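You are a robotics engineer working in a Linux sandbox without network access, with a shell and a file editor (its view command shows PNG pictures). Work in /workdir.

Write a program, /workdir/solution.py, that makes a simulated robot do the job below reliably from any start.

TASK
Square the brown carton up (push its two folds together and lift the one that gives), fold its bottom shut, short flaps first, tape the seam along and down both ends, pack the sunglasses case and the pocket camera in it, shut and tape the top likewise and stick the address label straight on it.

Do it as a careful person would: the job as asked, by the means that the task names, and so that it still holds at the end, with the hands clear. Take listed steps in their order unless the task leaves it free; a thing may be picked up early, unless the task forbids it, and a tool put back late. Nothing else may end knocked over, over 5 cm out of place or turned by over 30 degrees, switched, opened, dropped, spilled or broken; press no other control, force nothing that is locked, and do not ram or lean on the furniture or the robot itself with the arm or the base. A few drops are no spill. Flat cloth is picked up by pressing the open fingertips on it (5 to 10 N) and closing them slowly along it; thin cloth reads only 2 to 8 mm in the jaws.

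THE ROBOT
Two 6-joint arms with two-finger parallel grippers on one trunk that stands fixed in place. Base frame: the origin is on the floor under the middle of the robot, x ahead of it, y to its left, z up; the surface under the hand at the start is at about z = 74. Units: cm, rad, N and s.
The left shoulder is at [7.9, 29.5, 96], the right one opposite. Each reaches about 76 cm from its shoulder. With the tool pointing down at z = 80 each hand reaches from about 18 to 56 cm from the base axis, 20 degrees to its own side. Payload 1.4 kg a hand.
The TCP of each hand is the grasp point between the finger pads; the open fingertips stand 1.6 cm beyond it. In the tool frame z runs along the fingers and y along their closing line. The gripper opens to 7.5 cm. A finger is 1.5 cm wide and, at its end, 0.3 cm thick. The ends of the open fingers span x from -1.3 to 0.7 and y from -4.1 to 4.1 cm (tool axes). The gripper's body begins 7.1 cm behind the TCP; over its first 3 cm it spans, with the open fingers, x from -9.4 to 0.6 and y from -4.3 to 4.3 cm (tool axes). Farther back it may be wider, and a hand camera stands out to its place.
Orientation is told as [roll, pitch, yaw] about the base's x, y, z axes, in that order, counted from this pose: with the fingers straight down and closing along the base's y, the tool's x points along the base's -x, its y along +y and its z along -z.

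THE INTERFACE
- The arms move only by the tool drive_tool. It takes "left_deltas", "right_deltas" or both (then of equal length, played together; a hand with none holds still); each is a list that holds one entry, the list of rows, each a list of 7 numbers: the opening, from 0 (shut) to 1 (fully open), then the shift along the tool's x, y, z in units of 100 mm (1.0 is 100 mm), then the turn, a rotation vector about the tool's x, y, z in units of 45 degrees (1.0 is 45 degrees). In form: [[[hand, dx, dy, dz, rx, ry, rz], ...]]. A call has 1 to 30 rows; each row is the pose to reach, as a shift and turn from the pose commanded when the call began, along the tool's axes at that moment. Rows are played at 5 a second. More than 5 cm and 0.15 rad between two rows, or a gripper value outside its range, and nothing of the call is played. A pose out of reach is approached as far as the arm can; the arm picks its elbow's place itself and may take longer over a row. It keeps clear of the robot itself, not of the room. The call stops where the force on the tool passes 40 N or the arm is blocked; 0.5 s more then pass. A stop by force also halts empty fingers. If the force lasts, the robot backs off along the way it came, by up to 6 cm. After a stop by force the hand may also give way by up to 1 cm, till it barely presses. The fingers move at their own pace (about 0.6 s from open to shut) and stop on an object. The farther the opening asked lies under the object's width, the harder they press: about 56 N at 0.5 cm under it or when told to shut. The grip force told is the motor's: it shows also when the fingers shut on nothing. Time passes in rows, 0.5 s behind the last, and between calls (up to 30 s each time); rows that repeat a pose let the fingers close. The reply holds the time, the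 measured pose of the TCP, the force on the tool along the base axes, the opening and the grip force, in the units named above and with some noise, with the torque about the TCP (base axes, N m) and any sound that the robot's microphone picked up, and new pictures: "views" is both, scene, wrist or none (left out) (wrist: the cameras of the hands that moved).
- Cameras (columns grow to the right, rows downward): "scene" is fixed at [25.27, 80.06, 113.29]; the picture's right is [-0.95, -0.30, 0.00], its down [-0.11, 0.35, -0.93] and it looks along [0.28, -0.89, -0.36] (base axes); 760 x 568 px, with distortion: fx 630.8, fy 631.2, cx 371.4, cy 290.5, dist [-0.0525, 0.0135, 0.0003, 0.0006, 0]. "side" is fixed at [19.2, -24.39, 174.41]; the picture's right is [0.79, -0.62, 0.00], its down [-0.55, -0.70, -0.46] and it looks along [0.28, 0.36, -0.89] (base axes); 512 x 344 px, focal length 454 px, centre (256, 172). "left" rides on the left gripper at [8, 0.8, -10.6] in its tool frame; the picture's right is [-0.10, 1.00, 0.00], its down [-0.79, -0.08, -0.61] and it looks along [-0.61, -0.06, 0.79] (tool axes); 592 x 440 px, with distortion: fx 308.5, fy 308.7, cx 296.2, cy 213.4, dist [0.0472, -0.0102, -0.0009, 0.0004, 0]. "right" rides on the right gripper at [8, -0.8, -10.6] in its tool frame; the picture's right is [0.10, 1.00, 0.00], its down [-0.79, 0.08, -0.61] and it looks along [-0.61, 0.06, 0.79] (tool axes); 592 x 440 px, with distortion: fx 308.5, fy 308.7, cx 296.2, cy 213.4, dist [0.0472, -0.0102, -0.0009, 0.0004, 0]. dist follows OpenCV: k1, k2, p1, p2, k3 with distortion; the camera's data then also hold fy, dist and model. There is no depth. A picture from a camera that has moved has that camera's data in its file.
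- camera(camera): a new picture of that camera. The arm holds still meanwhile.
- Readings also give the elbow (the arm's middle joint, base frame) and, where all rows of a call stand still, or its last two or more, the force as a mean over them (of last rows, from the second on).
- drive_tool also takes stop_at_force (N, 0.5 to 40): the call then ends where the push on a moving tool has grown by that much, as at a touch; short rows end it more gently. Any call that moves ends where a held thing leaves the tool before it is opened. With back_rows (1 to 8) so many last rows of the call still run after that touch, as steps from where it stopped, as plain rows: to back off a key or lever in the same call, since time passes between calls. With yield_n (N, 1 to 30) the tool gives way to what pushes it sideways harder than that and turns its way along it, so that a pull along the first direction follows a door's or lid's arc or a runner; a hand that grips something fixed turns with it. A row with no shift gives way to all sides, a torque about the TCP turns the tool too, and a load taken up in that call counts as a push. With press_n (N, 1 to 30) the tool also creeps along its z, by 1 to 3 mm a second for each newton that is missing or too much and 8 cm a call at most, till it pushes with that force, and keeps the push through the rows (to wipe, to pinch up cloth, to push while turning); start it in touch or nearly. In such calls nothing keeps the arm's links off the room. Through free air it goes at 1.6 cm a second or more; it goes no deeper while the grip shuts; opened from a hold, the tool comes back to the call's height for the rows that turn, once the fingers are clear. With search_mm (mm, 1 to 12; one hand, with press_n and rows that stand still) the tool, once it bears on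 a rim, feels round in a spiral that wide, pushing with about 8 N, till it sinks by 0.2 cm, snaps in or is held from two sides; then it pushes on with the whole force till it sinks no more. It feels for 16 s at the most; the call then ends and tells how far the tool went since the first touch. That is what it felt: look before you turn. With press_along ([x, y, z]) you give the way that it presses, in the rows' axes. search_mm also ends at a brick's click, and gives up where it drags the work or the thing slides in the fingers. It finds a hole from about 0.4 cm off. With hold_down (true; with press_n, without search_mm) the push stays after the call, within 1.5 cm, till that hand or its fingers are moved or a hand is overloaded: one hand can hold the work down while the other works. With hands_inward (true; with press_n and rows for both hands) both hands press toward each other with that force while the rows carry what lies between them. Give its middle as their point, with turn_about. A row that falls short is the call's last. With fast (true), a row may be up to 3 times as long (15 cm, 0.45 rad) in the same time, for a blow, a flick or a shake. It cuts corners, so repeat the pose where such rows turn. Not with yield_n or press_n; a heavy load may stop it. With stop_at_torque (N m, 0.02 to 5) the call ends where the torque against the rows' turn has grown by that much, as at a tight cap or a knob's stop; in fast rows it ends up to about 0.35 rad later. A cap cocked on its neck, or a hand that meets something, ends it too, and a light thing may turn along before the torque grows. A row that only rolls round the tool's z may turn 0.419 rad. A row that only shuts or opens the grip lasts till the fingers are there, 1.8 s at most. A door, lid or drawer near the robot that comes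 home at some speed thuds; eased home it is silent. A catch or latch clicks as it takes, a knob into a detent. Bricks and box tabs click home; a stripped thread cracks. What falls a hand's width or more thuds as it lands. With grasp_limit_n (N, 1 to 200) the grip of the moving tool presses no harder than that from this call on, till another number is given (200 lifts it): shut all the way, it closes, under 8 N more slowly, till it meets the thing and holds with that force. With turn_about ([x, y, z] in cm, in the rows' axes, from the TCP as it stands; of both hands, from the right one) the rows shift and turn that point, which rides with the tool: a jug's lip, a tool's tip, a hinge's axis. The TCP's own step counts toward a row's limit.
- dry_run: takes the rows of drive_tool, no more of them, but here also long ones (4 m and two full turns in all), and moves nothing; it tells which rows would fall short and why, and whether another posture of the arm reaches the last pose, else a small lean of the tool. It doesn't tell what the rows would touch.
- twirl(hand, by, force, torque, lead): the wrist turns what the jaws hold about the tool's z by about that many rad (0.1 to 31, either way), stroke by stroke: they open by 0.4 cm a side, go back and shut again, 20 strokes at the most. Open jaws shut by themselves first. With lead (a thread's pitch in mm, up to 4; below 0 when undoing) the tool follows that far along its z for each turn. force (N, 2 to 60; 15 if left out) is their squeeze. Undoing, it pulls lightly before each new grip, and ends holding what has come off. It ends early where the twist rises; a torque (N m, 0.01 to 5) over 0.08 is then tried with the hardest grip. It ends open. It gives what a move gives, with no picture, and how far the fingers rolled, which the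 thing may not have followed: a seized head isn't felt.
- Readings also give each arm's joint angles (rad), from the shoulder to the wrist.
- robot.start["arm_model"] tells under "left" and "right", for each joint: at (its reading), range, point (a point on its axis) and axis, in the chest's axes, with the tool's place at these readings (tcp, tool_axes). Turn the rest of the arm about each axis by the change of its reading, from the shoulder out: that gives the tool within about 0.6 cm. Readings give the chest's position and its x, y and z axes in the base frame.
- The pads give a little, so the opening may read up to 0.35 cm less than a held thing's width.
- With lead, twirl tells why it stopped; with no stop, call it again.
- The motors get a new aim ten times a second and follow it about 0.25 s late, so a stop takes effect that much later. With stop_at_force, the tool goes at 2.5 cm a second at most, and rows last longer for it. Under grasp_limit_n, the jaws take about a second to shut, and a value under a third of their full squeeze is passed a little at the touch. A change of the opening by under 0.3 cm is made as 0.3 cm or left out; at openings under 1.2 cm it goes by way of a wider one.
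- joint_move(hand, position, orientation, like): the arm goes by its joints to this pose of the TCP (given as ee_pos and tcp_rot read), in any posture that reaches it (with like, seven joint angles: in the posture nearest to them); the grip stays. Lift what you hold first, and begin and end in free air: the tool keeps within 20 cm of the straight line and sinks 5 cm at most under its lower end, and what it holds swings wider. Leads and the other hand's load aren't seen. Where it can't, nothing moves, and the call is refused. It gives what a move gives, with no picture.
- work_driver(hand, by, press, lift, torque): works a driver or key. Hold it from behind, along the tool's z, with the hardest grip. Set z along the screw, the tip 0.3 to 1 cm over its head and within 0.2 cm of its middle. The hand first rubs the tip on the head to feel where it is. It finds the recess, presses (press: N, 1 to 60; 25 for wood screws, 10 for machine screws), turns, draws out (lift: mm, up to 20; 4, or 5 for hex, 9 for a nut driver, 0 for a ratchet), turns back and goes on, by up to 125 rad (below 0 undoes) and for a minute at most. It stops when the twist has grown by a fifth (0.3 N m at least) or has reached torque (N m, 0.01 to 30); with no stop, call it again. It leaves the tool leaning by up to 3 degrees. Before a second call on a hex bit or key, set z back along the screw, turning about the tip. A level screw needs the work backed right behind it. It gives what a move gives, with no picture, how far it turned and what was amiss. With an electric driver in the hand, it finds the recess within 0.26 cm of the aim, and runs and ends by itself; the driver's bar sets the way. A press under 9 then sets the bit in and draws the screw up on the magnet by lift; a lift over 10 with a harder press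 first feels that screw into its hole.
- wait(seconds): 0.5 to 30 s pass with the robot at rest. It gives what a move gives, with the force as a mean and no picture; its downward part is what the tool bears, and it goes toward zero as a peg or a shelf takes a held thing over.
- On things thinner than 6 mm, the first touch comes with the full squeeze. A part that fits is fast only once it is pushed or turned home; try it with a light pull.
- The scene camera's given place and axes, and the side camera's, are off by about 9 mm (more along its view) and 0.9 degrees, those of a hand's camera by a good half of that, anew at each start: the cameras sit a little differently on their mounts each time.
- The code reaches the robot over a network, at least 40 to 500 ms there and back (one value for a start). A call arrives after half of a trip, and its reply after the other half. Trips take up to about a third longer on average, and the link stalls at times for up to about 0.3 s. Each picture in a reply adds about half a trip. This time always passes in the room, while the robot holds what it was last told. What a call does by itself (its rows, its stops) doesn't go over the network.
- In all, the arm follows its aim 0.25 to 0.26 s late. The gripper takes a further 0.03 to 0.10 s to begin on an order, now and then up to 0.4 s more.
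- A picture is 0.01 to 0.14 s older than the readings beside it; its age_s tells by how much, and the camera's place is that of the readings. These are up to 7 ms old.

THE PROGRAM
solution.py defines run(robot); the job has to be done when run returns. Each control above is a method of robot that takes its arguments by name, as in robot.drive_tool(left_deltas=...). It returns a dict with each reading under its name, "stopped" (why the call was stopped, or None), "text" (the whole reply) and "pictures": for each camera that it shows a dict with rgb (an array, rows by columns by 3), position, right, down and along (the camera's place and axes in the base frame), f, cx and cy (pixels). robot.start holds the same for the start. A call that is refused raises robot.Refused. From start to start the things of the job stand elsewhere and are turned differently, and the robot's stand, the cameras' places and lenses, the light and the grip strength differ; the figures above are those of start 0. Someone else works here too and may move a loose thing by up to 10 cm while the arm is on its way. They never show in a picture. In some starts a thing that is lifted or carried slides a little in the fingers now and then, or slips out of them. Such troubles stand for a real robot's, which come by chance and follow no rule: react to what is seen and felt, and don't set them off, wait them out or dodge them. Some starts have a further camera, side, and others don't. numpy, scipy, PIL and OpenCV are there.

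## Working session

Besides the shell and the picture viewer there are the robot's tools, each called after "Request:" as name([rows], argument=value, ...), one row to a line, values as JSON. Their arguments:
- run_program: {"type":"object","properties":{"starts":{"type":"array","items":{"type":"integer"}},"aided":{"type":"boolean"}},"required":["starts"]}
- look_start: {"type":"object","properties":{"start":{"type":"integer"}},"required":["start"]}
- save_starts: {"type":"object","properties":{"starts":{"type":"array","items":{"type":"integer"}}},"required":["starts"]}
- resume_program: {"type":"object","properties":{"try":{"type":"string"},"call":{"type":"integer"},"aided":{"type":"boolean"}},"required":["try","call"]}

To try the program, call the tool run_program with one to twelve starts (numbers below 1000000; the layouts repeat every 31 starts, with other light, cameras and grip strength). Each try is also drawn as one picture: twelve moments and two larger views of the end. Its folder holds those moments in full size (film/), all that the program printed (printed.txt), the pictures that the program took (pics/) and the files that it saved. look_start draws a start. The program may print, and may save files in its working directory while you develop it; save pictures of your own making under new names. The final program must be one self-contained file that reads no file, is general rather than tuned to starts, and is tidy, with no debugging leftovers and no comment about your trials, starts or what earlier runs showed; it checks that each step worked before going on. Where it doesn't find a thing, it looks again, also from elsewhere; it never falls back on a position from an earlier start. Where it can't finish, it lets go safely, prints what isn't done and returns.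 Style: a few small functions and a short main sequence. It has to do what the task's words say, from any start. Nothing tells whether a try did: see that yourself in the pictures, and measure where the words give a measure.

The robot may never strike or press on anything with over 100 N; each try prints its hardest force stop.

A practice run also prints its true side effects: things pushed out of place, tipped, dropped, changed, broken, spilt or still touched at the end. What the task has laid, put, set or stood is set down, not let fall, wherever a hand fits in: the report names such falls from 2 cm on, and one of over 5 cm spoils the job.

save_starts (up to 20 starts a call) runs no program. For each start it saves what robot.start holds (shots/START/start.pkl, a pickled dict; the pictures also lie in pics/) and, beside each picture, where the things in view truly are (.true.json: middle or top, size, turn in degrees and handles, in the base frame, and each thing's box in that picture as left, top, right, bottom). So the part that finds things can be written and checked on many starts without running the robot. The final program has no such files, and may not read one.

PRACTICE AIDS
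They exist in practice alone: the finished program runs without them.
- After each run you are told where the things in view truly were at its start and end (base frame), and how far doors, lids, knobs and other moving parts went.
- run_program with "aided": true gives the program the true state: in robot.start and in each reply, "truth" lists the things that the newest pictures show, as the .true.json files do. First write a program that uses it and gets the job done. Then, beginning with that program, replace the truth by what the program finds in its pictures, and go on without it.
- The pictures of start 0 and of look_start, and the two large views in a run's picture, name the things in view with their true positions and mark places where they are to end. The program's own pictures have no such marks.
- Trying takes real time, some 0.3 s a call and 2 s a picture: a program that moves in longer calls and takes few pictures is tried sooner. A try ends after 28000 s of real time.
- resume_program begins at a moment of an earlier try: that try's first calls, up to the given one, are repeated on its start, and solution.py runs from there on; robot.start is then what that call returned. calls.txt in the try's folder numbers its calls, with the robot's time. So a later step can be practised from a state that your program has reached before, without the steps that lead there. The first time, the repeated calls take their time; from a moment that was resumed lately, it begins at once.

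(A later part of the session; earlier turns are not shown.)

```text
truly, parts that move: brown carton back bottom flap turns from 90 (shut) to 0 (open) degrees: 0 at the start, -6.4 to 90.3 on the way, 90 at the end; brown carton right bottom flap turns from 90 (shut) to 0 (open) degrees: -0 at the start, -0 to 147.7 on the way, 89.7 at the end; brown carton front bottom flap turns from 90 (shut) to 0 (open) degrees: 0 at the start, -3.3 to 90.4 on the way, 90 at the end; brown carton left bottom flap turns from 90 (shut) to 0 (open) degrees: 0 at the start, 0 to 147.4 on the way, 89.7 at the end; brown carton back wall turns from 90 (shut) to 0 (open) degrees: 178 at the start, 45 to 178 on the way, 90.4 at the end; brown carton left wall turns from 90 (shut) to 0 (open) degrees: 2 at the start, 2 to 135 on the way, 89.6 at the end; brown carton back top flap turns from 90 (shut) to 0 (open) degrees: 0 at the start, -3.4 to 90.3 on the way, 90.2 at the end; brown carton right top flap turns from 90 (shut) to 0 (open) degrees: -0 at the start, -0 to 138.3 on the way, 90 at the end
The carton is packed, taped and labelled.

start 195: the program ran to its end; ended at 1789 s after 1143 calls; force stops 0; side effects: none; picture: runs/095_start195/film.png
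truly, at the start (base frame, cm): brown carton middle [47.9, 15.0, 74.2], turned -85.0 degrees; sunglasses case middle [58.1, -26.8, 77.1], turned 82.0 degrees; brown carton inside top [43.5, 14.6, 81.3], turned -85.0 degrees; pocket camera middle [66.3, -28.0, 76.9], turned 82.0 degrees; address label middle [46.4, -25.2, 82.7], turned 82.0 degrees; brown carton front bottom flap middle [39.3, 14.3, 74.2], turned to 0.0 degrees (shut 90.0, open 0.0); brown carton left bottom flap middle [39.4, 17.3, 74.8], turned to 0.0 degrees (shut 90.0, open 0.0); brown carton back bottom flap middle [40.5, 0.3, 75.1], turned to 0.0 degrees (shut 90.0, open 0.0); brown carton right bottom flap middle [41.2, -2.6, 74.4], turned to -0.0 degrees (shut 90.0, open 0.0); brown carton left wall middle [47.7, 18.0, 74.8], turned to 2.0 degrees (shut 90.0, open 0.0); brown carton back wall middle [49.1, 1.1, 75.1], turned to 178.0 degrees (shut 90.0, open 0.0); brown carton right wall middle [49.4, -1.9, 74.4], turned to 2.0 degrees (shut 90.0, open 0.0); brown carton left top flap middle [55.9, 18.7, 74.8], turned to 0.0 degrees (shut 90.0, open 0.0); brown carton front top flap middle [56.5, 15.8, 74.2], turned to 0.0 degrees (shut 90.0, open 0.0); label feeder middle [43.8, -24.9, 78.9], turned 82.0 degrees; brown carton back top flap middle [57.7, 1.8, 75.1], turned to 0.0 degrees (shut 90.0, open 0.0)
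truly, at the end (base frame, cm): brown carton middle [46.2, 7.8, 79.2], turned -84.0 degrees; sunglasses case middle [35.3, 7.5, 76.6], turned 96.0 degrees; brown carton inside top [39.0, 7.1, 74.8], turned -84.0 degrees; pocket camera middle [43.0, 8.0, 76.4], turned 95.0 degrees; address label middle [37.5, 0.3, 84.5], turned -7.0 degrees; brown carton back top flap middle [35.4, 6.6, 84.3], turned to 90.2 degrees (shut 90.0, open 0.0); brown carton left top flap middle [38.4, 13.6, 83.9], turned to 89.9 degrees (shut 90.0, open 0.0); brown carton back wall middle [31.9, 6.3, 79.2], turned to 90.4 degrees (shut 90.0, open 0.0); brown carton front top flap middle [42.6, 7.4, 84.3], turned to 90.1 degrees (shut 90.0, open 0.0); brown carton left wall middle [38.0, 17.2, 79.2], turned to 89.6 degrees (shut 90.0, open 0.0); brown carton right top flap middle [39.7, 0.4, 83.9], turned to 89.9 degrees (shut 90.0, open 0.0); brown carton right wall middle [40.0, -3.1, 79.2], turned to 89.6 degrees (shut 90.0, open 0.0); brown carton left bottom flap middle [38.4, 13.6, 74.5], turned to 89.7 degrees (shut 90.0, open 0.0); label feeder middle [43.8, -24.9, 78.9], turned 82.0 degrees; brown carton back bottom flap middle [35.4, 6.6, 74.2], turned to 90.0 degrees (shut 90.0, open 0.0); brown carton front bottom flap middle [42.6, 7.4, 74.2], turned to 90.0 degrees (shut 90.0, open 0.0)
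truly, parts that move: brown carton front bottom flap turns from 90 (shut) to 0 (open) degrees: 0 at the start, 0 to 90.4 on the way, 90 at the end; brown carton left bottom flap turns from 90 (shut) to 0 (open) degrees: 0 at the start, 0 to 146.8 on the way, 89.7 at the end; brown carton back bottom flap turns from 90 (shut) to 0 (open) degrees: 0 at the start, -5.3 to 90.3 on the way, 90 at the end; brown carton right bottom flap turns from 90 (shut) to 0 (open) degrees: -0 at the start, -0 to 148.5 on the way, 89.7 at the end; brown carton left wall turns from 90 (shut) to 0 (open) degrees: 2 at the start, 2 to 135 on the way, 89.6 at the end; brown carton back wall turns from 90 (shut) to 0 (open) degrees: 178 at the start, 45 to 178 on the way, 90.4 at the end; brown carton right wall turns from 90 (shut) to 0 (open) degrees: 2 at the start, 2 to 135 on the way, 89.6 at the end; brown carton left top flap turns from 90 (shut) to 0 (open) degrees: 0 at the start, 0 to 138.2 on the way, 89.9 at the end
press_label: the label does not sit straight on the carton
press_label: the label does not sit straight on the carton
press_label: the label does not sit straight on the carton
press_label: the label does not sit straight on the carton
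press_label: the label does not sit straight on the carton
press_label: the label does not sit straight on the carton
Not done: stick label

start 196: the program ran to its end; ended at 1671 s after 1030 calls; force stops 1, the hardest at 40 N; side effects: none; picture: runs/095_start196/film.png
truly, at the start (base frame, cm): brown carton middle [53.3, 24.8, 74.2], turned -79.0 degrees; sunglasses case middle [56.9, -15.1, 77.1], turned -179.0 degrees; brown carton inside top [48.9, 24.0, 81.3], turned -79.0 degrees; pocket camera middle [56.8, -6.8, 76.9], turned -179.0 degrees; address label middle [57.1, -26.9, 82.7], turned -179.0 degrees; brown carton left bottom flap middle [44.6, 26.3, 74.8], turned to 0.0 degrees (shut 90.0, open 0.0); brown carton front bottom flap middle [44.8, 23.2, 74.2], turned to 0.0 degrees (shut 90.0, open 0.0); brown carton back bottom flap middle [47.4, 9.5, 75.1], turned to 0.0 degrees (shut 90.0, open 0.0); brown carton left wall middle [52.7, 27.8, 74.8], turned to 2.0 degrees (shut 90.0, open 0.0); brown carton right bottom flap middle [48.3, 6.6, 74.4], turned to -0.0 degrees (shut 90.0, open 0.0); label feeder middle [57.2, -29.5, 78.9], turned -179.0 degrees; brown carton back wall middle [55.8, 11.1, 75.1], turned to 178.0 degrees (shut 90.0, open 0.0); brown carton right wall middle [56.4, 8.1, 74.4], turned to 2.0 degrees (shut 90.0, open 0.0); brown carton left top flap middle [60.8, 29.3, 74.8], turned to 0.0 degrees (shut 90.0, open 0.0); brown carton front top flap middle [61.8, 26.4, 74.2], turned to 0.0 degrees (shut 90.0, open 0.0); blue tape gun middle [54.6, 46.2, 78.1], turned 0.0 degrees
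truly, at the end (base frame, cm): brown carton middle [49.8, 3.3, 79.2], turned -134.0 degrees; sunglasses case middle [40.8, 10.0, 76.6], turned 49.0 degrees; brown carton inside top [44.6, 8.2, 74.8], turned -134.0 degrees; pocket camera middle [47.3, 5.6, 76.4], turned 47.0 degrees; address label middle [45.7, 6.4, 84.5], turned -46.0 degrees; brown carton back top flap middle [42.0, 10.7, 84.3], turned to 90.2 degrees (shut 90.0, open 0.0); brown carton right top flap middle [40.0, 3.5, 83.9], turned to 90.0 degrees (shut 90.0, open 0.0); brown carton back wall middle [39.4, 13.2, 79.2], turned to 90.4 degrees (shut 90.0, open 0.0); brown carton front top flap middle [47.2, 5.7, 84.3], turned to 90.3 degrees (shut 90.0, open 0.0); brown carton left top flap middle [49.2, 13.0, 83.9], turned to 90.0 degrees (shut 90.0, open 0.0); brown carton right wall middle [37.5, 0.9, 79.2], turned to 89.6 degrees (shut 90.0, open 0.0); brown carton back bottom flap middle [42.0, 10.7, 74.2], turned to 90.0 degrees (shut 90.0, open 0.0); brown carton left wall middle [51.6, 15.6, 79.2], turned to 89.6 degrees (shut 90.0, open 0.0); brown carton left bottom flap middle [49.2, 13.0, 74.5], turned to 89.7 degrees (shut 90.0, open 0.0); brown carton front bottom flap middle [47.2, 5.7, 74.2], turned to 90.0 degrees (shut 90.0, open 0.0)
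truly, parts that move: brown carton left bottom flap turns from 90 (shut) to 0 (open) degrees: 0 at the start, 0 to 146.8 on the way, 89.7 at the end; brown carton front bottom flap turns from 90 (shut) to 0 (open) degrees: 0 at the start, -2.4 to 90.4 on the way, 90 at the end; brown carton back bottom flap turns from 90 (shut) to 0 (open) degrees: 0 at the start, -8 to 90.3 on the way, 90 at the end; brown carton left wall turns from 90 (shut) to 0 (open) degrees: 2 at the start, 2 to 135 on the way, 89.6 at the end; brown carton right bottom flap turns from 90 (shut) to 0 (open) degrees: -0 at the start, -0 to 149 on the way, 89.7 at the end; brown carton back wall turns from 90 (shut) to 0 (open) degrees: 178 at the start, 45 to 178 on the way, 90.4 at the end; brown carton right wall turns from 90 (shut) to 0 (open) degrees: 2 at the start, 2 to 135 on the way, 89.6 at the end; brown carton left top flap turns from 90 (shut) to 0 (open) degrees: 0 at the start, 0 to 138.3 on the way, 90 at the end
square_up: stopped in row 7 (right hand): the force on the tool passed its limit at 40 N (the readings are from after the stop); the commanded pose is now the measured one
The carton is packed, taped and labelled.

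start 197: the program ran to its end; ended at 1480 s after 941 calls; force stops 0; side effects: none; picture: runs/095_start197/film.png
truly, at the start (base frame, cm): brown carton middle [53.1, 22.1, 74.2], turned -90.0 degrees; sunglasses case middle [55.7, -19.3, 77.1], turned 177.0 degrees; brown carton inside top [48.7, 22.1, 81.3], turned -90.0 degrees; pocket camera middle [56.0, -11.0, 76.9], turned 177.0 degrees; address label middle [55.1, -31.1, 82.7], turned 177.0 degrees; brown carton front bottom flap middle [44.5, 22.2, 74.2], turned to 0.0 degrees (shut 90.0, open 0.0); brown carton left bottom flap middle [44.9, 25.2, 74.8], turned to 0.0 degrees (shut 90.0, open 0.0); brown carton back bottom flap middle [44.4, 8.2, 75.1], turned to 0.0 degrees (shut 90.0, open 0.0); brown carton right bottom flap middle [44.8, 5.2, 74.4], turned to -0.0 degrees (shut 90.0, open 0.0); brown carton left wall middle [53.2, 25.1, 74.8], turned to 2.0 degrees (shut 90.0, open 0.0); brown carton back wall middle [53.0, 8.1, 75.1], turned to 178.0 degrees (shut 90.0, open 0.0); brown carton right wall middle [53.0, 5.1, 74.4], turned to 2.0 degrees (shut 90.0, open 0.0); label feeder middle [55.0, -33.7, 78.9], turned 177.0 degrees; brown carton left top flap middle [61.4, 25.0, 74.8], turned to 0.0 degrees (shut 90.0, open 0.0); brown carton front top flap middle [61.8, 22.0, 74.2], turned to 0.0 degrees (shut 90.0, open 0.0); brown carton back top flap middle [61.7, 8.0, 75.1], turned to 0.0 degrees (shut 90.0, open 0.0)
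truly, at the end (base frame, cm): brown carton middle [44.7, -3.6, 79.2], turned -131.0 degrees; sunglasses case middle [36.7, 4.2, 76.6], turned 51.0 degrees; brown carton inside top [39.3, 1.1, 74.8], turned -131.0 degrees; pocket camera middle [41.9, -1.4, 76.4], turned 47.0 degrees; address label middle [40.8, -0.5, 84.5], turned -41.0 degrees; brown carton right top flap middle [34.9, -3.9, 83.9], turned to 90.0 degrees (shut 90.0, open 0.0); brown carton back top flap middle [36.5, 3.4, 84.3], turned to 90.2 degrees (shut 90.0, open 0.0); brown carton right wall middle [32.6, -6.6, 79.2], turned to 89.7 degrees (shut 90.0, open 0.0); brown carton back wall middle [33.8, 5.8, 79.2], turned to 90.3 degrees (shut 90.0, open 0.0); brown carton left top flap middle [43.6, 6.1, 83.9], turned to 90.0 degrees (shut 90.0, open 0.0); brown carton front top flap middle [42.0, -1.3, 84.3], turned to 90.3 degrees (shut 90.0, open 0.0); brown carton left wall middle [45.9, 8.8, 79.2], turned to 89.7 degrees (shut 90.0, open 0.0); brown carton back bottom flap middle [36.5, 3.4, 74.2], turned to 90.0 degrees (shut 90.0, open 0.0); brown carton left bottom flap middle [43.6, 6.1, 74.5], turned to 89.7 degrees (shut 90.0, open 0.0); brown carton front bottom flap middle [42.0, -1.3, 74.2], turned to 90.0 degrees (shut 90.0, open 0.0)
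truly, parts that move: brown carton front bottom flap turns from 90 (shut) to 0 (open) degrees: 0 at the start, 0 to 90.3 on the way, 90 at the end; brown carton left bottom flap turns from 90 (shut) to 0 (open) degrees: 0 at the start, 0 to 148 on the way, 89.7 at the end; brown carton back bottom flap turns from 90 (shut) to 0 (open) degrees: 0 at the start, -6.1 to 90.3 on the way, 90 at the end; brown carton right bottom flap turns from 90 (shut) to 0 (open) degrees: -0 at the start, -0 to 148.2 on the way, 89.7 at the end; brown carton left wall turns from 90 (shut) to 0 (open) degrees: 2 at the start, 2 to 135 on the way, 89.7 at the end; brown carton back wall turns from 90 (shut) to 0 (open) degrees: 178 at the start, 45 to 178 on the way, 90.3 at the end; brown carton right wall turns from 90 (shut) to 0 (open) degrees: 2 at the start, 2 to 135 on the way, 89.7 at the end; brown carton left top flap turns from 90 (shut) to 0 (open) degrees: 0 at the start, 0 to 138.2 on the way, 90 at the end
The carton is packed, taped and labelled.

start 198: the program ran to its end; ended at 1663 s after 980 calls; force stops 0; side effects: none; picture: runs/095_start198/film.png
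truly, at the start (base frame, cm): brown carton middle [51.9, 21.2, 74.2], turned -88.0 degrees; sunglasses case middle [44.8, -17.8, 77.1], turned -118.0 degrees; brown carton inside top [47.4, 21.0, 81.3], turned -88.0 degrees; pocket camera middle [37.5, -13.9, 76.9], turned -118.0 degrees; address label middle [55.3, -23.3, 82.7], turned -118.0 degrees; brown carton front bottom flap middle [43.3, 20.8, 74.2], turned to 0.0 degrees (shut 90.0, open 0.0); brown carton left bottom flap middle [43.5, 23.9, 74.8], turned to 0.0 degrees (shut 90.0, open 0.0); brown carton back bottom flap middle [43.8, 6.9, 75.1], turned to 0.0 degrees (shut 90.0, open 0.0); brown carton right bottom flap middle [44.3, 3.9, 74.4], turned to -0.0 degrees (shut 90.0, open 0.0); brown carton left wall middle [51.8, 24.2, 74.8], turned to 2.0 degrees (shut 90.0, open 0.0); brown carton back wall middle [52.4, 7.2, 75.1], turned to 178.0 degrees (shut 90.0, open 0.0); brown carton right wall middle [52.6, 4.2, 74.4], turned to 2.0 degrees (shut 90.0, open 0.0); lost property board middle [48.8, -19.9, 74.6], turned -118.0 degrees; label feeder middle [57.6, -24.5, 78.9], turned -118.0 degrees; brown carton left top flap middle [60.0, 24.5, 74.8], turned to 0.0 degrees (shut 90.0, open 0.0); brown carton front top flap middle [60.5, 21.5, 74.2], turned to 0.0 degrees (shut 90.0, open 0.0)
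truly, at the end (base frame, cm): brown carton middle [44.5, 5.9, 79.2], turned -133.0 degrees; sunglasses case middle [36.8, 13.9, 76.6], turned 46.0 degrees; brown carton inside top [39.3, 10.7, 74.8], turned -133.0 degrees; pocket camera middle [42.4, 9.0, 76.4], turned 48.0 degrees; address label middle [40.5, 9.1, 84.5], turned -41.0 degrees; brown carton back top flap middle [36.6, 13.1, 84.3], turned to 90.2 degrees (shut 90.0, open 0.0); brown carton right top flap middle [34.7, 5.8, 83.9], turned to 90.0 degrees (shut 90.0, open 0.0); brown carton back wall middle [33.9, 15.5, 79.2], turned to 90.3 degrees (shut 90.0, open 0.0); brown carton front top flap middle [41.9, 8.3, 84.3], turned to 90.3 degrees (shut 90.0, open 0.0); brown carton left top flap middle [43.7, 15.6, 83.9], turned to 90.0 degrees (shut 90.0, open 0.0); brown carton right wall middle [32.3, 3.2, 79.2], turned to 89.7 degrees (shut 90.0, open 0.0); brown carton back bottom flap middle [36.6, 13.1, 74.2], turned to 90.0 degrees (shut 90.0, open 0.0); brown carton left wall middle [46.1, 18.2, 79.2], turned to 89.7 degrees (shut 90.0, open 0.0); brown carton left bottom flap middle [43.7, 15.6, 74.5], turned to 89.7 degrees (shut 90.0, open 0.0); brown carton front bottom flap middle [41.9, 8.3, 74.2], turned to 90.0 degrees (shut 90.0, open 0.0); lost property board middle [48.8, -19.9, 74.6], turned -118.0 degrees
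truly, parts that move: brown carton front bottom flap turns from 90 (shut) to 0 (open) degrees: 0 at the start, -3 to 90.4 on the way, 90 at the end; brown carton left bottom flap turns from 90 (shut) to 0 (open) degrees: 0 at the start, 0 to 147.6 on the way, 89.7 at the end; brown carton back bottom flap turns from 90 (shut) to 0 (open) degrees: 0 at the start, -5.4 to 90.3 on the way, 90 at the end; brown carton right bottom flap turns from 90 (shut) to 0 (open) degrees: -0 at the start, -0 to 147.9 on the way, 89.7 at the end; brown carton left wall turns from 90 (shut) to 0 (open) degrees: 2 at the start, 2 to 135 on the way, 89.7 at the end; brown carton back wall turns from 90 (shut) to 0 (open) degrees: 178 at the start, 45 to 178 on the way, 90.3 at the end; brown carton right wall turns from 90 (shut) to 0 (open) degrees: 2 at the start, 2 to 135 on the way, 89.7 at the end; brown carton left top flap turns from 90 (shut) to 0 (open) degrees: 0 at the start, 0 to 138.2 on the way, 90 at the end
pack_camera: the fingers did not get round the camera
The carton is packed, taped and labelled.

start 199: the program ran to its end; ended at 1573 s after 976 calls; force stops 0; side effects: none; picture: runs/095_start199/film.png
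truly, at the start (base frame, cm): brown carton middle [47.0, 26.7, 74.2], turned -72.0 degrees; sunglasses case middle [47.8, -21.8, 77.1], turned -39.0 degrees; brown carton inside top [42.7, 25.3, 81.3], turned -72.0 degrees; pocket camera middle [42.6, -28.3, 76.9], turned -39.0 degrees; address label middle [55.2, -12.6, 82.7], turned -39.0 degrees; brown carton back bottom flap middle [43.0, 10.7, 75.1], turned to 0.0 degrees (shut 90.0, open 0.0); brown carton front bottom flap middle [38.8, 24.1, 74.2], turned to 0.0 degrees (shut 90.0, open 0.0); brown carton left bottom flap middle [38.2, 27.1, 74.8], turned to 0.0 degrees (shut 90.0, open 0.0); brown carton back wall middle [51.2, 13.3, 75.1], turned to 178.0 degrees (shut 90.0, open 0.0); brown carton left wall middle [46.1, 29.5, 74.8], turned to 2.0 degrees (shut 90.0, open 0.0); brown carton right wall middle [52.1, 10.4, 74.4], turned to 2.0 degrees (shut 90.0, open 0.0); lost property board middle [50.6, -18.3, 74.6], turned -39.0 degrees; brown carton left top flap middle [53.9, 32.0, 74.8], turned to 0.0 degrees (shut 90.0, open 0.0); brown carton back top flap middle [59.4, 15.9, 75.1], turned to 0.0 degrees (shut 90.0, open 0.0); brown carton front top flap middle [55.2, 29.3, 74.2], turned to 0.0 degrees (shut 90.0, open 0.0); brown carton right top flap middle [60.0, 12.9, 74.4], turned to -0.0 degrees (shut 90.0, open 0.0)
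truly, at the end (base frame, cm): brown carton middle [44.2, -3.3, 79.2], turned -133.0 degrees; sunglasses case middle [36.1, 4.2, 76.6], turned -131.0 degrees; brown carton inside top [39.0, 1.6, 74.8], turned -133.0 degrees; pocket camera middle [42.2, -0.4, 76.4], turned -133.0 degrees; address label middle [40.6, -0.2, 84.5], turned -42.0 degrees; brown carton right top flap middle [34.4, -3.3, 83.9], turned to 90.0 degrees (shut 90.0, open 0.0); brown carton back top flap middle [36.2, 4.0, 84.3], turned to 90.2 degrees (shut 90.0, open 0.0); brown carton right wall middle [32.0, -6.0, 79.2], turned to 89.6 degrees (shut 90.0, open 0.0); brown carton back wall middle [33.6, 6.4, 79.2], turned to 90.4 degrees (shut 90.0, open 0.0); brown carton left top flap middle [43.4, 6.4, 83.9], turned to 90.0 degrees (shut 90.0, open 0.0); brown carton front top flap middle [41.6, -0.9, 84.3], turned to 90.3 degrees (shut 90.0, open 0.0); brown carton left wall middle [45.8, 9.0, 79.2], turned to 89.6 degrees (shut 90.0, open 0.0); brown carton back bottom flap middle [36.2, 4.0, 74.2], turned to 90.0 degrees (shut 90.0, open 0.0); brown carton left bottom flap middle [43.4, 6.4, 74.5], turned to 89.7 degrees (shut 90.0, open 0.0); brown carton front bottom flap middle [41.6, -0.9, 74.2], turned to 90.0 degrees (shut 90.0, open 0.0); lost property board middle [50.6, -18.3, 74.6], turned -39.0 degrees
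truly, parts that move: brown carton back bottom flap turns from 90 (shut) to 0 (open) degrees: 0 at the start, -7 to 90.3 on the way, 90 at the end; brown carton front bottom flap turns from 90 (shut) to 0 (open) degrees: 0 at the start, 0 to 90.3 on the way, 90 at the end; brown carton left bottom flap turns from 90 (shut) to 0 (open) degrees: 0 at the start, 0 to 147.9 on the way, 89.7 at the end; brown carton back wall turns from 90 (shut) to 0 (open) degrees: 178 at the start, 45 to 178 on the way, 90.4 at the end; brown carton left wall turns from 90 (shut) to 0 (open) degrees: 2 at the start, 2 to 135 on the way, 89.6 at the end; brown carton right wall turns from 90 (shut) to 0 (open) degrees: 2 at the start, 2 to 135 on the way, 89.6 at the end; brown carton left top flap turns from 90 (shut) to 0 (open) degrees: 0 at the start, 0 to 138.2 on the way, 90 at the end; brown carton back top flap turns from 90 (shut) to 0 (open) degrees: 0 at the start, -1.1 to 90.3 on the way, 90.2 at the end
The carton is packed, taped and labelled.

start 200: the program ran to its end; ended at 1616 s after 952 calls; force stops 0; side effects: none; picture: runs/095_start200/film.png
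truly, at the start (base frame, cm): brown carton middle [51.9, 15.9, 74.2], turned -91.0 degrees; sunglasses case middle [50.3, -18.1, 77.1], turned -93.0 degrees; brown carton inside top [47.4, 16.0, 81.3], turned -91.0 degrees; pocket camera middle [42.0, -17.7, 76.9], turned -93.0 degrees; address label middle [62.1, -18.6, 82.7], turned -93.0 degrees; brown carton left bottom flap middle [43.7, 19.0, 74.8], turned to 0.0 degrees (shut 90.0, open 0.0); brown carton front bottom flap middle [43.2, 16.0, 74.2], turned to 0.0 degrees (shut 90.0, open 0.0); brown carton left wall middle [51.9, 18.9, 74.8], turned to 2.0 degrees (shut 90.0, open 0.0); brown carton back bottom flap middle [43.1, 2.0, 75.1], turned to 0.0 degrees (shut 90.0, open 0.0); blue tape gun middle [48.8, 36.2, 78.1], turned -3.0 degrees; brown carton right bottom flap middle [43.4, -1.0, 74.4], turned to -0.0 degrees (shut 90.0, open 0.0); tape gun board middle [49.4, 36.1, 74.6], turned -93.0 degrees; brown carton back wall middle [51.7, 1.9, 75.1], turned to 178.0 degrees (shut 90.0, open 0.0); brown carton left top flap middle [60.2, 18.8, 74.8], turned to 0.0 degrees (shut 90.0, open 0.0); brown carton front top flap middle [60.5, 15.8, 74.2], turned to 0.0 degrees (shut 90.0, open 0.0); brown carton right wall middle [51.7, -1.1, 74.4], turned to 2.0 degrees (shut 90.0, open 0.0)
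truly, at the end (base frame, cm): brown carton middle [46.4, 1.0, 79.2], turned -130.0 degrees; sunglasses case middle [38.0, 8.5, 76.6], turned 50.0 degrees; brown carton inside top [40.9, 5.6, 74.8], turned -130.0 degrees; pocket camera middle [44.7, 4.3, 76.4], turned 52.0 degrees; address label middle [42.3, 4.2, 84.5], turned -40.0 degrees; brown carton back top flap middle [38.1, 7.9, 84.3], turned to 90.2 degrees (shut 90.0, open 0.0); brown carton right top flap middle [36.6, 0.6, 83.9], turned to 90.0 degrees (shut 90.0, open 0.0); brown carton back wall middle [35.4, 10.2, 79.2], turned to 90.4 degrees (shut 90.0, open 0.0); brown carton left top flap middle [45.2, 10.6, 83.9], turned to 90.0 degrees (shut 90.0, open 0.0); brown carton right wall middle [34.3, -2.1, 79.2], turned to 89.6 degrees (shut 90.0, open 0.0); brown carton front top flap middle [43.7, 3.3, 84.3], turned to 90.3 degrees (shut 90.0, open 0.0); brown carton left wall middle [47.5, 13.4, 79.2], turned to 89.6 degrees (shut 90.0, open 0.0); brown carton back bottom flap middle [38.1, 7.9, 74.2], turned to 90.0 degrees (shut 90.0, open 0.0); brown carton left bottom flap middle [45.2, 10.6, 74.5], turned to 89.7 degrees (shut 90.0, open 0.0); brown carton front bottom flap middle [43.7, 3.3, 74.2], turned to 90.0 degrees (shut 90.0, open 0.0)
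truly, parts that move: brown carton left bottom flap turns from 90 (shut) to 0 (open) degrees: 0 at the start, 0 to 146.6 on the way, 89.7 at the end; brown carton front bottom flap turns from 90 (shut) to 0 (open) degrees: 0 at the start, 0 to 90.3 on the way, 90 at the end; brown carton left wall turns from 90 (shut) to 0 (open) degrees: 2 at the start, 2 to 135 on the way, 89.6 at the end; brown carton back bottom flap turns from 90 (shut) to 0 (open) degrees: 0 at the start, -13.4 to 90.3 on the way, 90 at the end; brown carton right bottom flap turns from 90 (shut) to 0 (open) degrees: -0 at the start, -0 to 146.8 on the way, 89.7 at the end; brown carton back wall turns from 90 (shut) to 0 (open) degrees: 178 at the start, 45 to 178 on the way, 90.4 at the end; brown carton left top flap turns from 90 (shut) to 0 (open) degrees: 0 at the start, 0 to 138.2 on the way, 90 at the end; brown carton front top flap turns from 90 (shut) to 0 (open) degrees: 0 at the start, -3.2 to 90.3 on the way, 90.3 at the end
The carton is packed, taped and labelled.

start 201: the program ran to its end; ended at 1651 s after 986 calls; force stops 0; side effects: none; picture: runs/095_start201/film.png
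truly, at the start (base frame, cm): brown carton middle [42.8, 9.9, 74.2], turned -93.0 degrees; sunglasses case middle [49.8, -32.9, 77.1], turned -105.0 degrees; brown carton inside top [38.3, 10.2, 81.3], turned -93.0 degrees; pocket camera middle [41.8, -30.8, 76.9], turned -105.0 degrees; address label middle [61.2, -35.8, 82.7], turned -105.0 degrees; brown carton back bottom flap middle [33.5, -3.6, 75.1], turned to 0.0 degrees (shut 90.0, open 0.0); brown carton front bottom flap middle [34.1, 10.4, 74.2], turned to 0.0 degrees (shut 90.0, open 0.0); brown carton left bottom flap middle [34.7, 13.3, 74.8], turned to 0.0 degrees (shut 90.0, open 0.0); brown carton right bottom flap middle [33.7, -6.6, 74.4], turned to -0.0 degrees (shut 90.0, open 0.0); brown carton back wall middle [42.1, -4.0, 75.1], turned to 178.0 degrees (shut 90.0, open 0.0); brown carton left wall middle [42.9, 12.9, 74.8], turned to 2.0 degrees (shut 90.0, open 0.0); brown carton right wall middle [41.9, -7.1, 74.4], turned to 2.0 degrees (shut 90.0, open 0.0); brown carton back top flap middle [50.7, -4.5, 75.1], turned to 0.0 degrees (shut 90.0, open 0.0); brown carton left top flap middle [51.2, 12.5, 74.8], turned to 0.0 degrees (shut 90.0, open 0.0); brown carton front top flap middle [51.4, 9.5, 74.2], turned to 0.0 degrees (shut 90.0, open 0.0); brown carton right top flap middle [50.2, -7.4, 74.4], turned to -0.0 degrees (shut 90.0, open 0.0)
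truly, at the end (base frame, cm): brown carton middle [44.8, -4.7, 79.2], turned -130.0 degrees; sunglasses case middle [36.8, 3.0, 76.6], turned 51.0 degrees; brown carton inside top [39.3, -0.1, 74.8], turned -130.0 degrees; pocket camera middle [42.8, -1.5, 76.4], turned 50.0 degrees; address label middle [41.0, -2.0, 84.5], turned -40.0 degrees; brown carton right top flap middle [35.0, -5.2, 83.9], turned to 90.0 degrees (shut 90.0, open 0.0); brown carton back top flap middle [36.5, 2.2, 84.3], turned to 90.2 degrees (shut 90.0, open 0.0); brown carton right wall middle [32.7, -7.9, 79.2], turned to 89.7 degrees (shut 90.0, open 0.0); brown carton back wall middle [33.7, 4.5, 79.2], turned to 90.3 degrees (shut 90.0, open 0.0); brown carton front top flap middle [42.0, -2.4, 84.3], turned to 90.3 degrees (shut 90.0, open 0.0); brown carton left top flap middle [43.5, 4.9, 83.9], turned to 90.0 degrees (shut 90.0, open 0.0); brown carton left wall middle [45.8, 7.7, 79.2], turned to 89.7 degrees (shut 90.0, open 0.0); brown carton back bottom flap middle [36.5, 2.2, 74.2], turned to 90.0 degrees (shut 90.0, open 0.0); brown carton left bottom flap middle [43.5, 4.9, 74.5], turned to 89.7 degrees (shut 90.0, open 0.0); brown carton front bottom flap middle [42.0, -2.4, 74.2], turned to 90.0 degrees (shut 90.0, open 0.0); blue tape gun middle [44.6, 31.0, 78.1], turned 4.0 degrees
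truly, parts that move: brown carton back bottom flap turns from 90 (shut) to 0 (open) degrees: 0 at the start, -4.6 to 90.3 on the way, 90 at the end; brown carton front bottom flap turns from 90 (shut) to 0 (open) degrees: 0 at the start, 0 to 90.4 on the way, 90 at the end; brown carton left bottom flap turns from 90 (shut) to 0 (open) degrees: 0 at the start, 0 to 147.4 on the way, 89.7 at the end; brown carton right bottom flap turns from 90 (shut) to 0 (open) degrees: -0 at the start, -0 to 148.1 on the way, 89.7 at the end; brown carton back wall turns from 90 (shut) to 0 (open) degrees: 178 at the start, 45 to 178 on the way, 90.3 at the end; brown carton left wall turns from 90 (shut) to 0 (open) degrees: 2 at the start, 2 to 135 on the way, 89.7 at the end; brown carton right wall turns from 90 (shut) to 0 (open) degrees: 2 at the start, 2 to 135 on the way, 89.7 at the end; brown carton back top flap turns from 90 (shut) to 0 (open) degrees: 0 at the start, -1.9 to 90.3 on the way, 90.2 at the end
The carton is packed, taped and labelled.

start 202: the program ran to its end; ended at 1819 s after 969 calls; force stops 0; side effects: none; picture: runs/095_start202/film.png
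truly, at the start (base frame, cm): brown carton middle [47.0, 10.2, 74.2], turned -90.0 degrees; sunglasses case middle [36.1, -36.8, 77.1], turned -12.0 degrees; brown carton inside top [42.5, 10.2, 81.3], turned -90.0 degrees; pocket camera middle [34.4, -44.9, 76.9], turned -12.0 degrees; address label middle [38.5, -25.3, 82.7], turned -12.0 degrees; label feeder middle [39.0, -22.7, 78.9], turned -12.0 degrees; lost property board middle [37.0, -32.4, 74.6], turned -12.0 degrees; brown carton back bottom flap middle [38.4, -3.8, 75.1], turned to 0.0 degrees (shut 90.0, open 0.0); brown carton front bottom flap middle [38.4, 10.2, 74.2], turned to 0.0 degrees (shut 90.0, open 0.0); brown carton left bottom flap middle [38.8, 13.2, 74.8], turned to 0.0 degrees (shut 90.0, open 0.0); brown carton right bottom flap middle [38.8, -6.8, 74.4], turned to -0.0 degrees (shut 90.0, open 0.0); brown carton back wall middle [47.0, -3.8, 75.1], turned to 178.0 degrees (shut 90.0, open 0.0); brown carton right wall middle [47.0, -6.8, 74.4], turned to 2.0 degrees (shut 90.0, open 0.0); brown carton left wall middle [47.0, 13.2, 74.8], turned to 2.0 degrees (shut 90.0, open 0.0); brown carton right top flap middle [55.2, -6.8, 74.4], turned to -0.0 degrees (shut 90.0, open 0.0); brown carton back top flap middle [55.6, -3.8, 75.1], turned to 0.0 degrees (shut 90.0, open 0.0)
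truly, at the end (base frame, cm): brown carton middle [44.8, -4.7, 79.2], turned -132.0 degrees; sunglasses case middle [36.5, 3.2, 76.6], turned -132.0 degrees; brown carton inside top [39.5, 0.2, 74.8], turned -132.0 degrees; pocket camera middle [42.5, -1.5, 76.4], turned -134.0 degrees; address label middle [41.4, -1.5, 84.5], turned -42.0 degrees; brown carton right top flap middle [35.0, -4.7, 83.9], turned to 90.0 degrees (shut 90.0, open 0.0); brown carton back top flap middle [36.7, 2.6, 84.3], turned to 90.2 degrees (shut 90.0, open 0.0); brown carton right wall middle [32.6, -7.4, 79.2], turned to 89.7 degrees (shut 90.0, open 0.0); brown carton back wall middle [34.1, 5.0, 79.2], turned to 90.3 degrees (shut 90.0, open 0.0); brown carton front top flap middle [42.1, -2.3, 84.3], turned to 90.3 degrees (shut 90.0, open 0.0); label feeder middle [38.7, -22.6, 78.9], turned -13.0 degrees; brown carton left top flap middle [43.9, 5.1, 83.9], turned to 90.0 degrees (shut 90.0, open 0.0); brown carton left wall middle [46.3, 7.7, 79.2], turned to 89.7 degrees (shut 90.0, open 0.0); brown carton back bottom flap middle [36.7, 2.6, 74.2], turned to 90.0 degrees (shut 90.0, open 0.0); lost property board middle [37.2, -32.4, 74.6], turned -12.0 degrees; brown carton left bottom flap middle [43.9, 5.1, 74.5], turned to 89.7 degrees (shut 90.0, open 0.0)
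truly, parts that move: brown carton back bottom flap turns from 90 (shut) to 0 (open) degrees: 0 at the start, -5.1 to 90.3 on the way, 90 at the end; brown carton front bottom flap turns from 90 (shut) to 0 (open) degrees: 0 at the start, 0 to 90.4 on the way, 90 at the end; brown carton left bottom flap turns from 90 (shut) to 0 (open) degrees: 0 at the start, 0 to 147.7 on the way, 89.7 at the end; brown carton right bottom flap turns from 90 (shut) to 0 (open) degrees: -0 at the start, -0 to 148.6 on the way, 89.7 at the end; brown carton back wall turns from 90 (shut) to 0 (open) degrees: 178 at the start, 45 to 178 on the way, 90.3 at the end; brown carton right wall turns from 90 (shut) to 0 (open) degrees: 2 at the start, 2 to 135 on the way, 89.7 at the end; brown carton left wall turns from 90 (shut) to 0 (open) degrees: 2 at the start, 2 to 135 on the way, 89.7 at the end; brown carton right top flap turns from 90 (shut) to 0 (open) degrees: -0 at the start, -0.8 to 138.2 on the way, 90 at the end
The carton is packed, taped and labelled.

start 204: the program ran to its end; ended at 1770 s after 1039 calls; force stops 0; side effects: none; picture: runs/095_start204/film.png
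truly, at the start (base frame, cm): brown carton middle [51.5, 15.4, 74.2], turned -95.0 degrees; sunglasses case middle [45.6, -34.1, 77.1], turned 9.0 degrees; brown carton inside top [47.1, 15.8, 81.3], turned -95.0 degrees; pocket camera middle [46.9, -42.3, 76.9], turned 9.0 degrees; address label middle [43.9, -22.4, 82.7], turned 9.0 degrees; brown carton back bottom flap middle [41.6, 2.3, 75.1], turned to 0.0 degrees (shut 90.0, open 0.0); brown carton front bottom flap middle [42.9, 16.2, 74.2], turned to 0.0 degrees (shut 90.0, open 0.0); brown carton left bottom flap middle [43.6, 19.2, 74.8], turned to 0.0 degrees (shut 90.0, open 0.0); brown carton right bottom flap middle [41.7, -0.8, 74.4], turned to -0.0 degrees (shut 90.0, open 0.0); brown carton back wall middle [50.2, 1.5, 75.1], turned to 178.0 degrees (shut 90.0, open 0.0); brown carton left wall middle [51.8, 18.4, 74.8], turned to 2.0 degrees (shut 90.0, open 0.0); brown carton right wall middle [49.9, -1.6, 74.4], turned to 2.0 degrees (shut 90.0, open 0.0); brown carton back top flap middle [58.8, 0.7, 75.1], turned to 0.0 degrees (shut 90.0, open 0.0); brown carton left top flap middle [60.0, 17.6, 74.8], turned to 0.0 degrees (shut 90.0, open 0.0); brown carton front top flap middle [60.1, 14.6, 74.2], turned to 0.0 degrees (shut 90.0, open 0.0); brown carton right top flap middle [58.1, -2.3, 74.4], turned to -0.0 degrees (shut 90.0, open 0.0)
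truly, at the end (base frame, cm): brown carton middle [45.4, -2.8, 79.2], turned -130.0 degrees; sunglasses case middle [36.9, 4.7, 76.6], turned -131.0 degrees; pocket camera middle [43.5, 0.1, 76.4], turned -131.0 degrees; address label middle [41.5, -0.3, 84.5], turned -39.0 degrees; brown carton right top flap middle [35.6, -3.2, 83.9], turned to 90.0 degrees (shut 90.0, open 0.0); brown carton back top flap middle [37.1, 4.1, 84.3], turned to 90.2 degrees (shut 90.0, open 0.0); brown carton right wall middle [33.3, -5.9, 79.2], turned to 89.6 degrees (shut 90.0, open 0.0); brown carton back wall middle [34.4, 6.4, 79.2], turned to 90.4 degrees (shut 90.0, open 0.0); brown carton left top flap middle [44.2, 6.8, 83.9], turned to 90.0 degrees (shut 90.0, open 0.0); brown carton front top flap middle [42.7, -0.5, 84.3], turned to 90.3 degrees (shut 90.0, open 0.0); label feeder middle [43.5, -19.8, 78.9], turned 9.0 degrees; brown carton left wall middle [46.5, 9.6, 79.2], turned to 89.6 degrees (shut 90.0, open 0.0); brown carton back bottom flap middle [37.1, 4.1, 74.2], turned to 90.0 degrees (shut 90.0, open 0.0); brown carton left bottom flap middle [44.2, 6.8, 74.5], turned to 89.7 degrees (shut 90.0, open 0.0); brown carton front bottom flap middle [42.7, -0.5, 74.2], turned to 90.0 degrees (shut 90.0, open 0.0); lost property board middle [45.0, -29.6, 74.6], turned 9.0 degrees
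truly, parts that move: brown carton back bottom flap turns from 90 (shut) to 0 (open) degrees: 0 at the start, -5.4 to 90.3 on the way, 90 at the end; brown carton front bottom flap turns from 90 (shut) to 0 (open) degrees: 0 at the start, 0 to 90.4 on the way, 90 at the end; brown carton left bottom flap turns from 90 (shut) to 0 (open) degrees: 0 at the start, -0.1 to 147.2 on the way, 89.7 at the end; brown carton right bottom flap turns from 90 (shut) to 0 (open) degrees: -0 at the start, -0 to 148.6 on the way, 89.7 at the end; brown carton back wall turns from 90 (shut) to 0 (open) degrees: 178 at the start, 45 to 178 on the way, 90.4 at the end; brown carton left wall turns from 90 (shut) to 0 (open) degrees: 2 at the start, 2 to 135 on the way, 89.6 at the end; brown carton right wall turns from 90 (shut) to 0 (open) degrees: 2 at the start, 2 to 135 on the way, 89.6 at the end; brown carton back top flap turns from 90 (shut) to 0 (open) degrees: 0 at the start, -4.3 to 90.3 on the way, 90.2 at the end
square_up: the fingers slid off the carton's edges
The carton is packed, taped and labelled.
```

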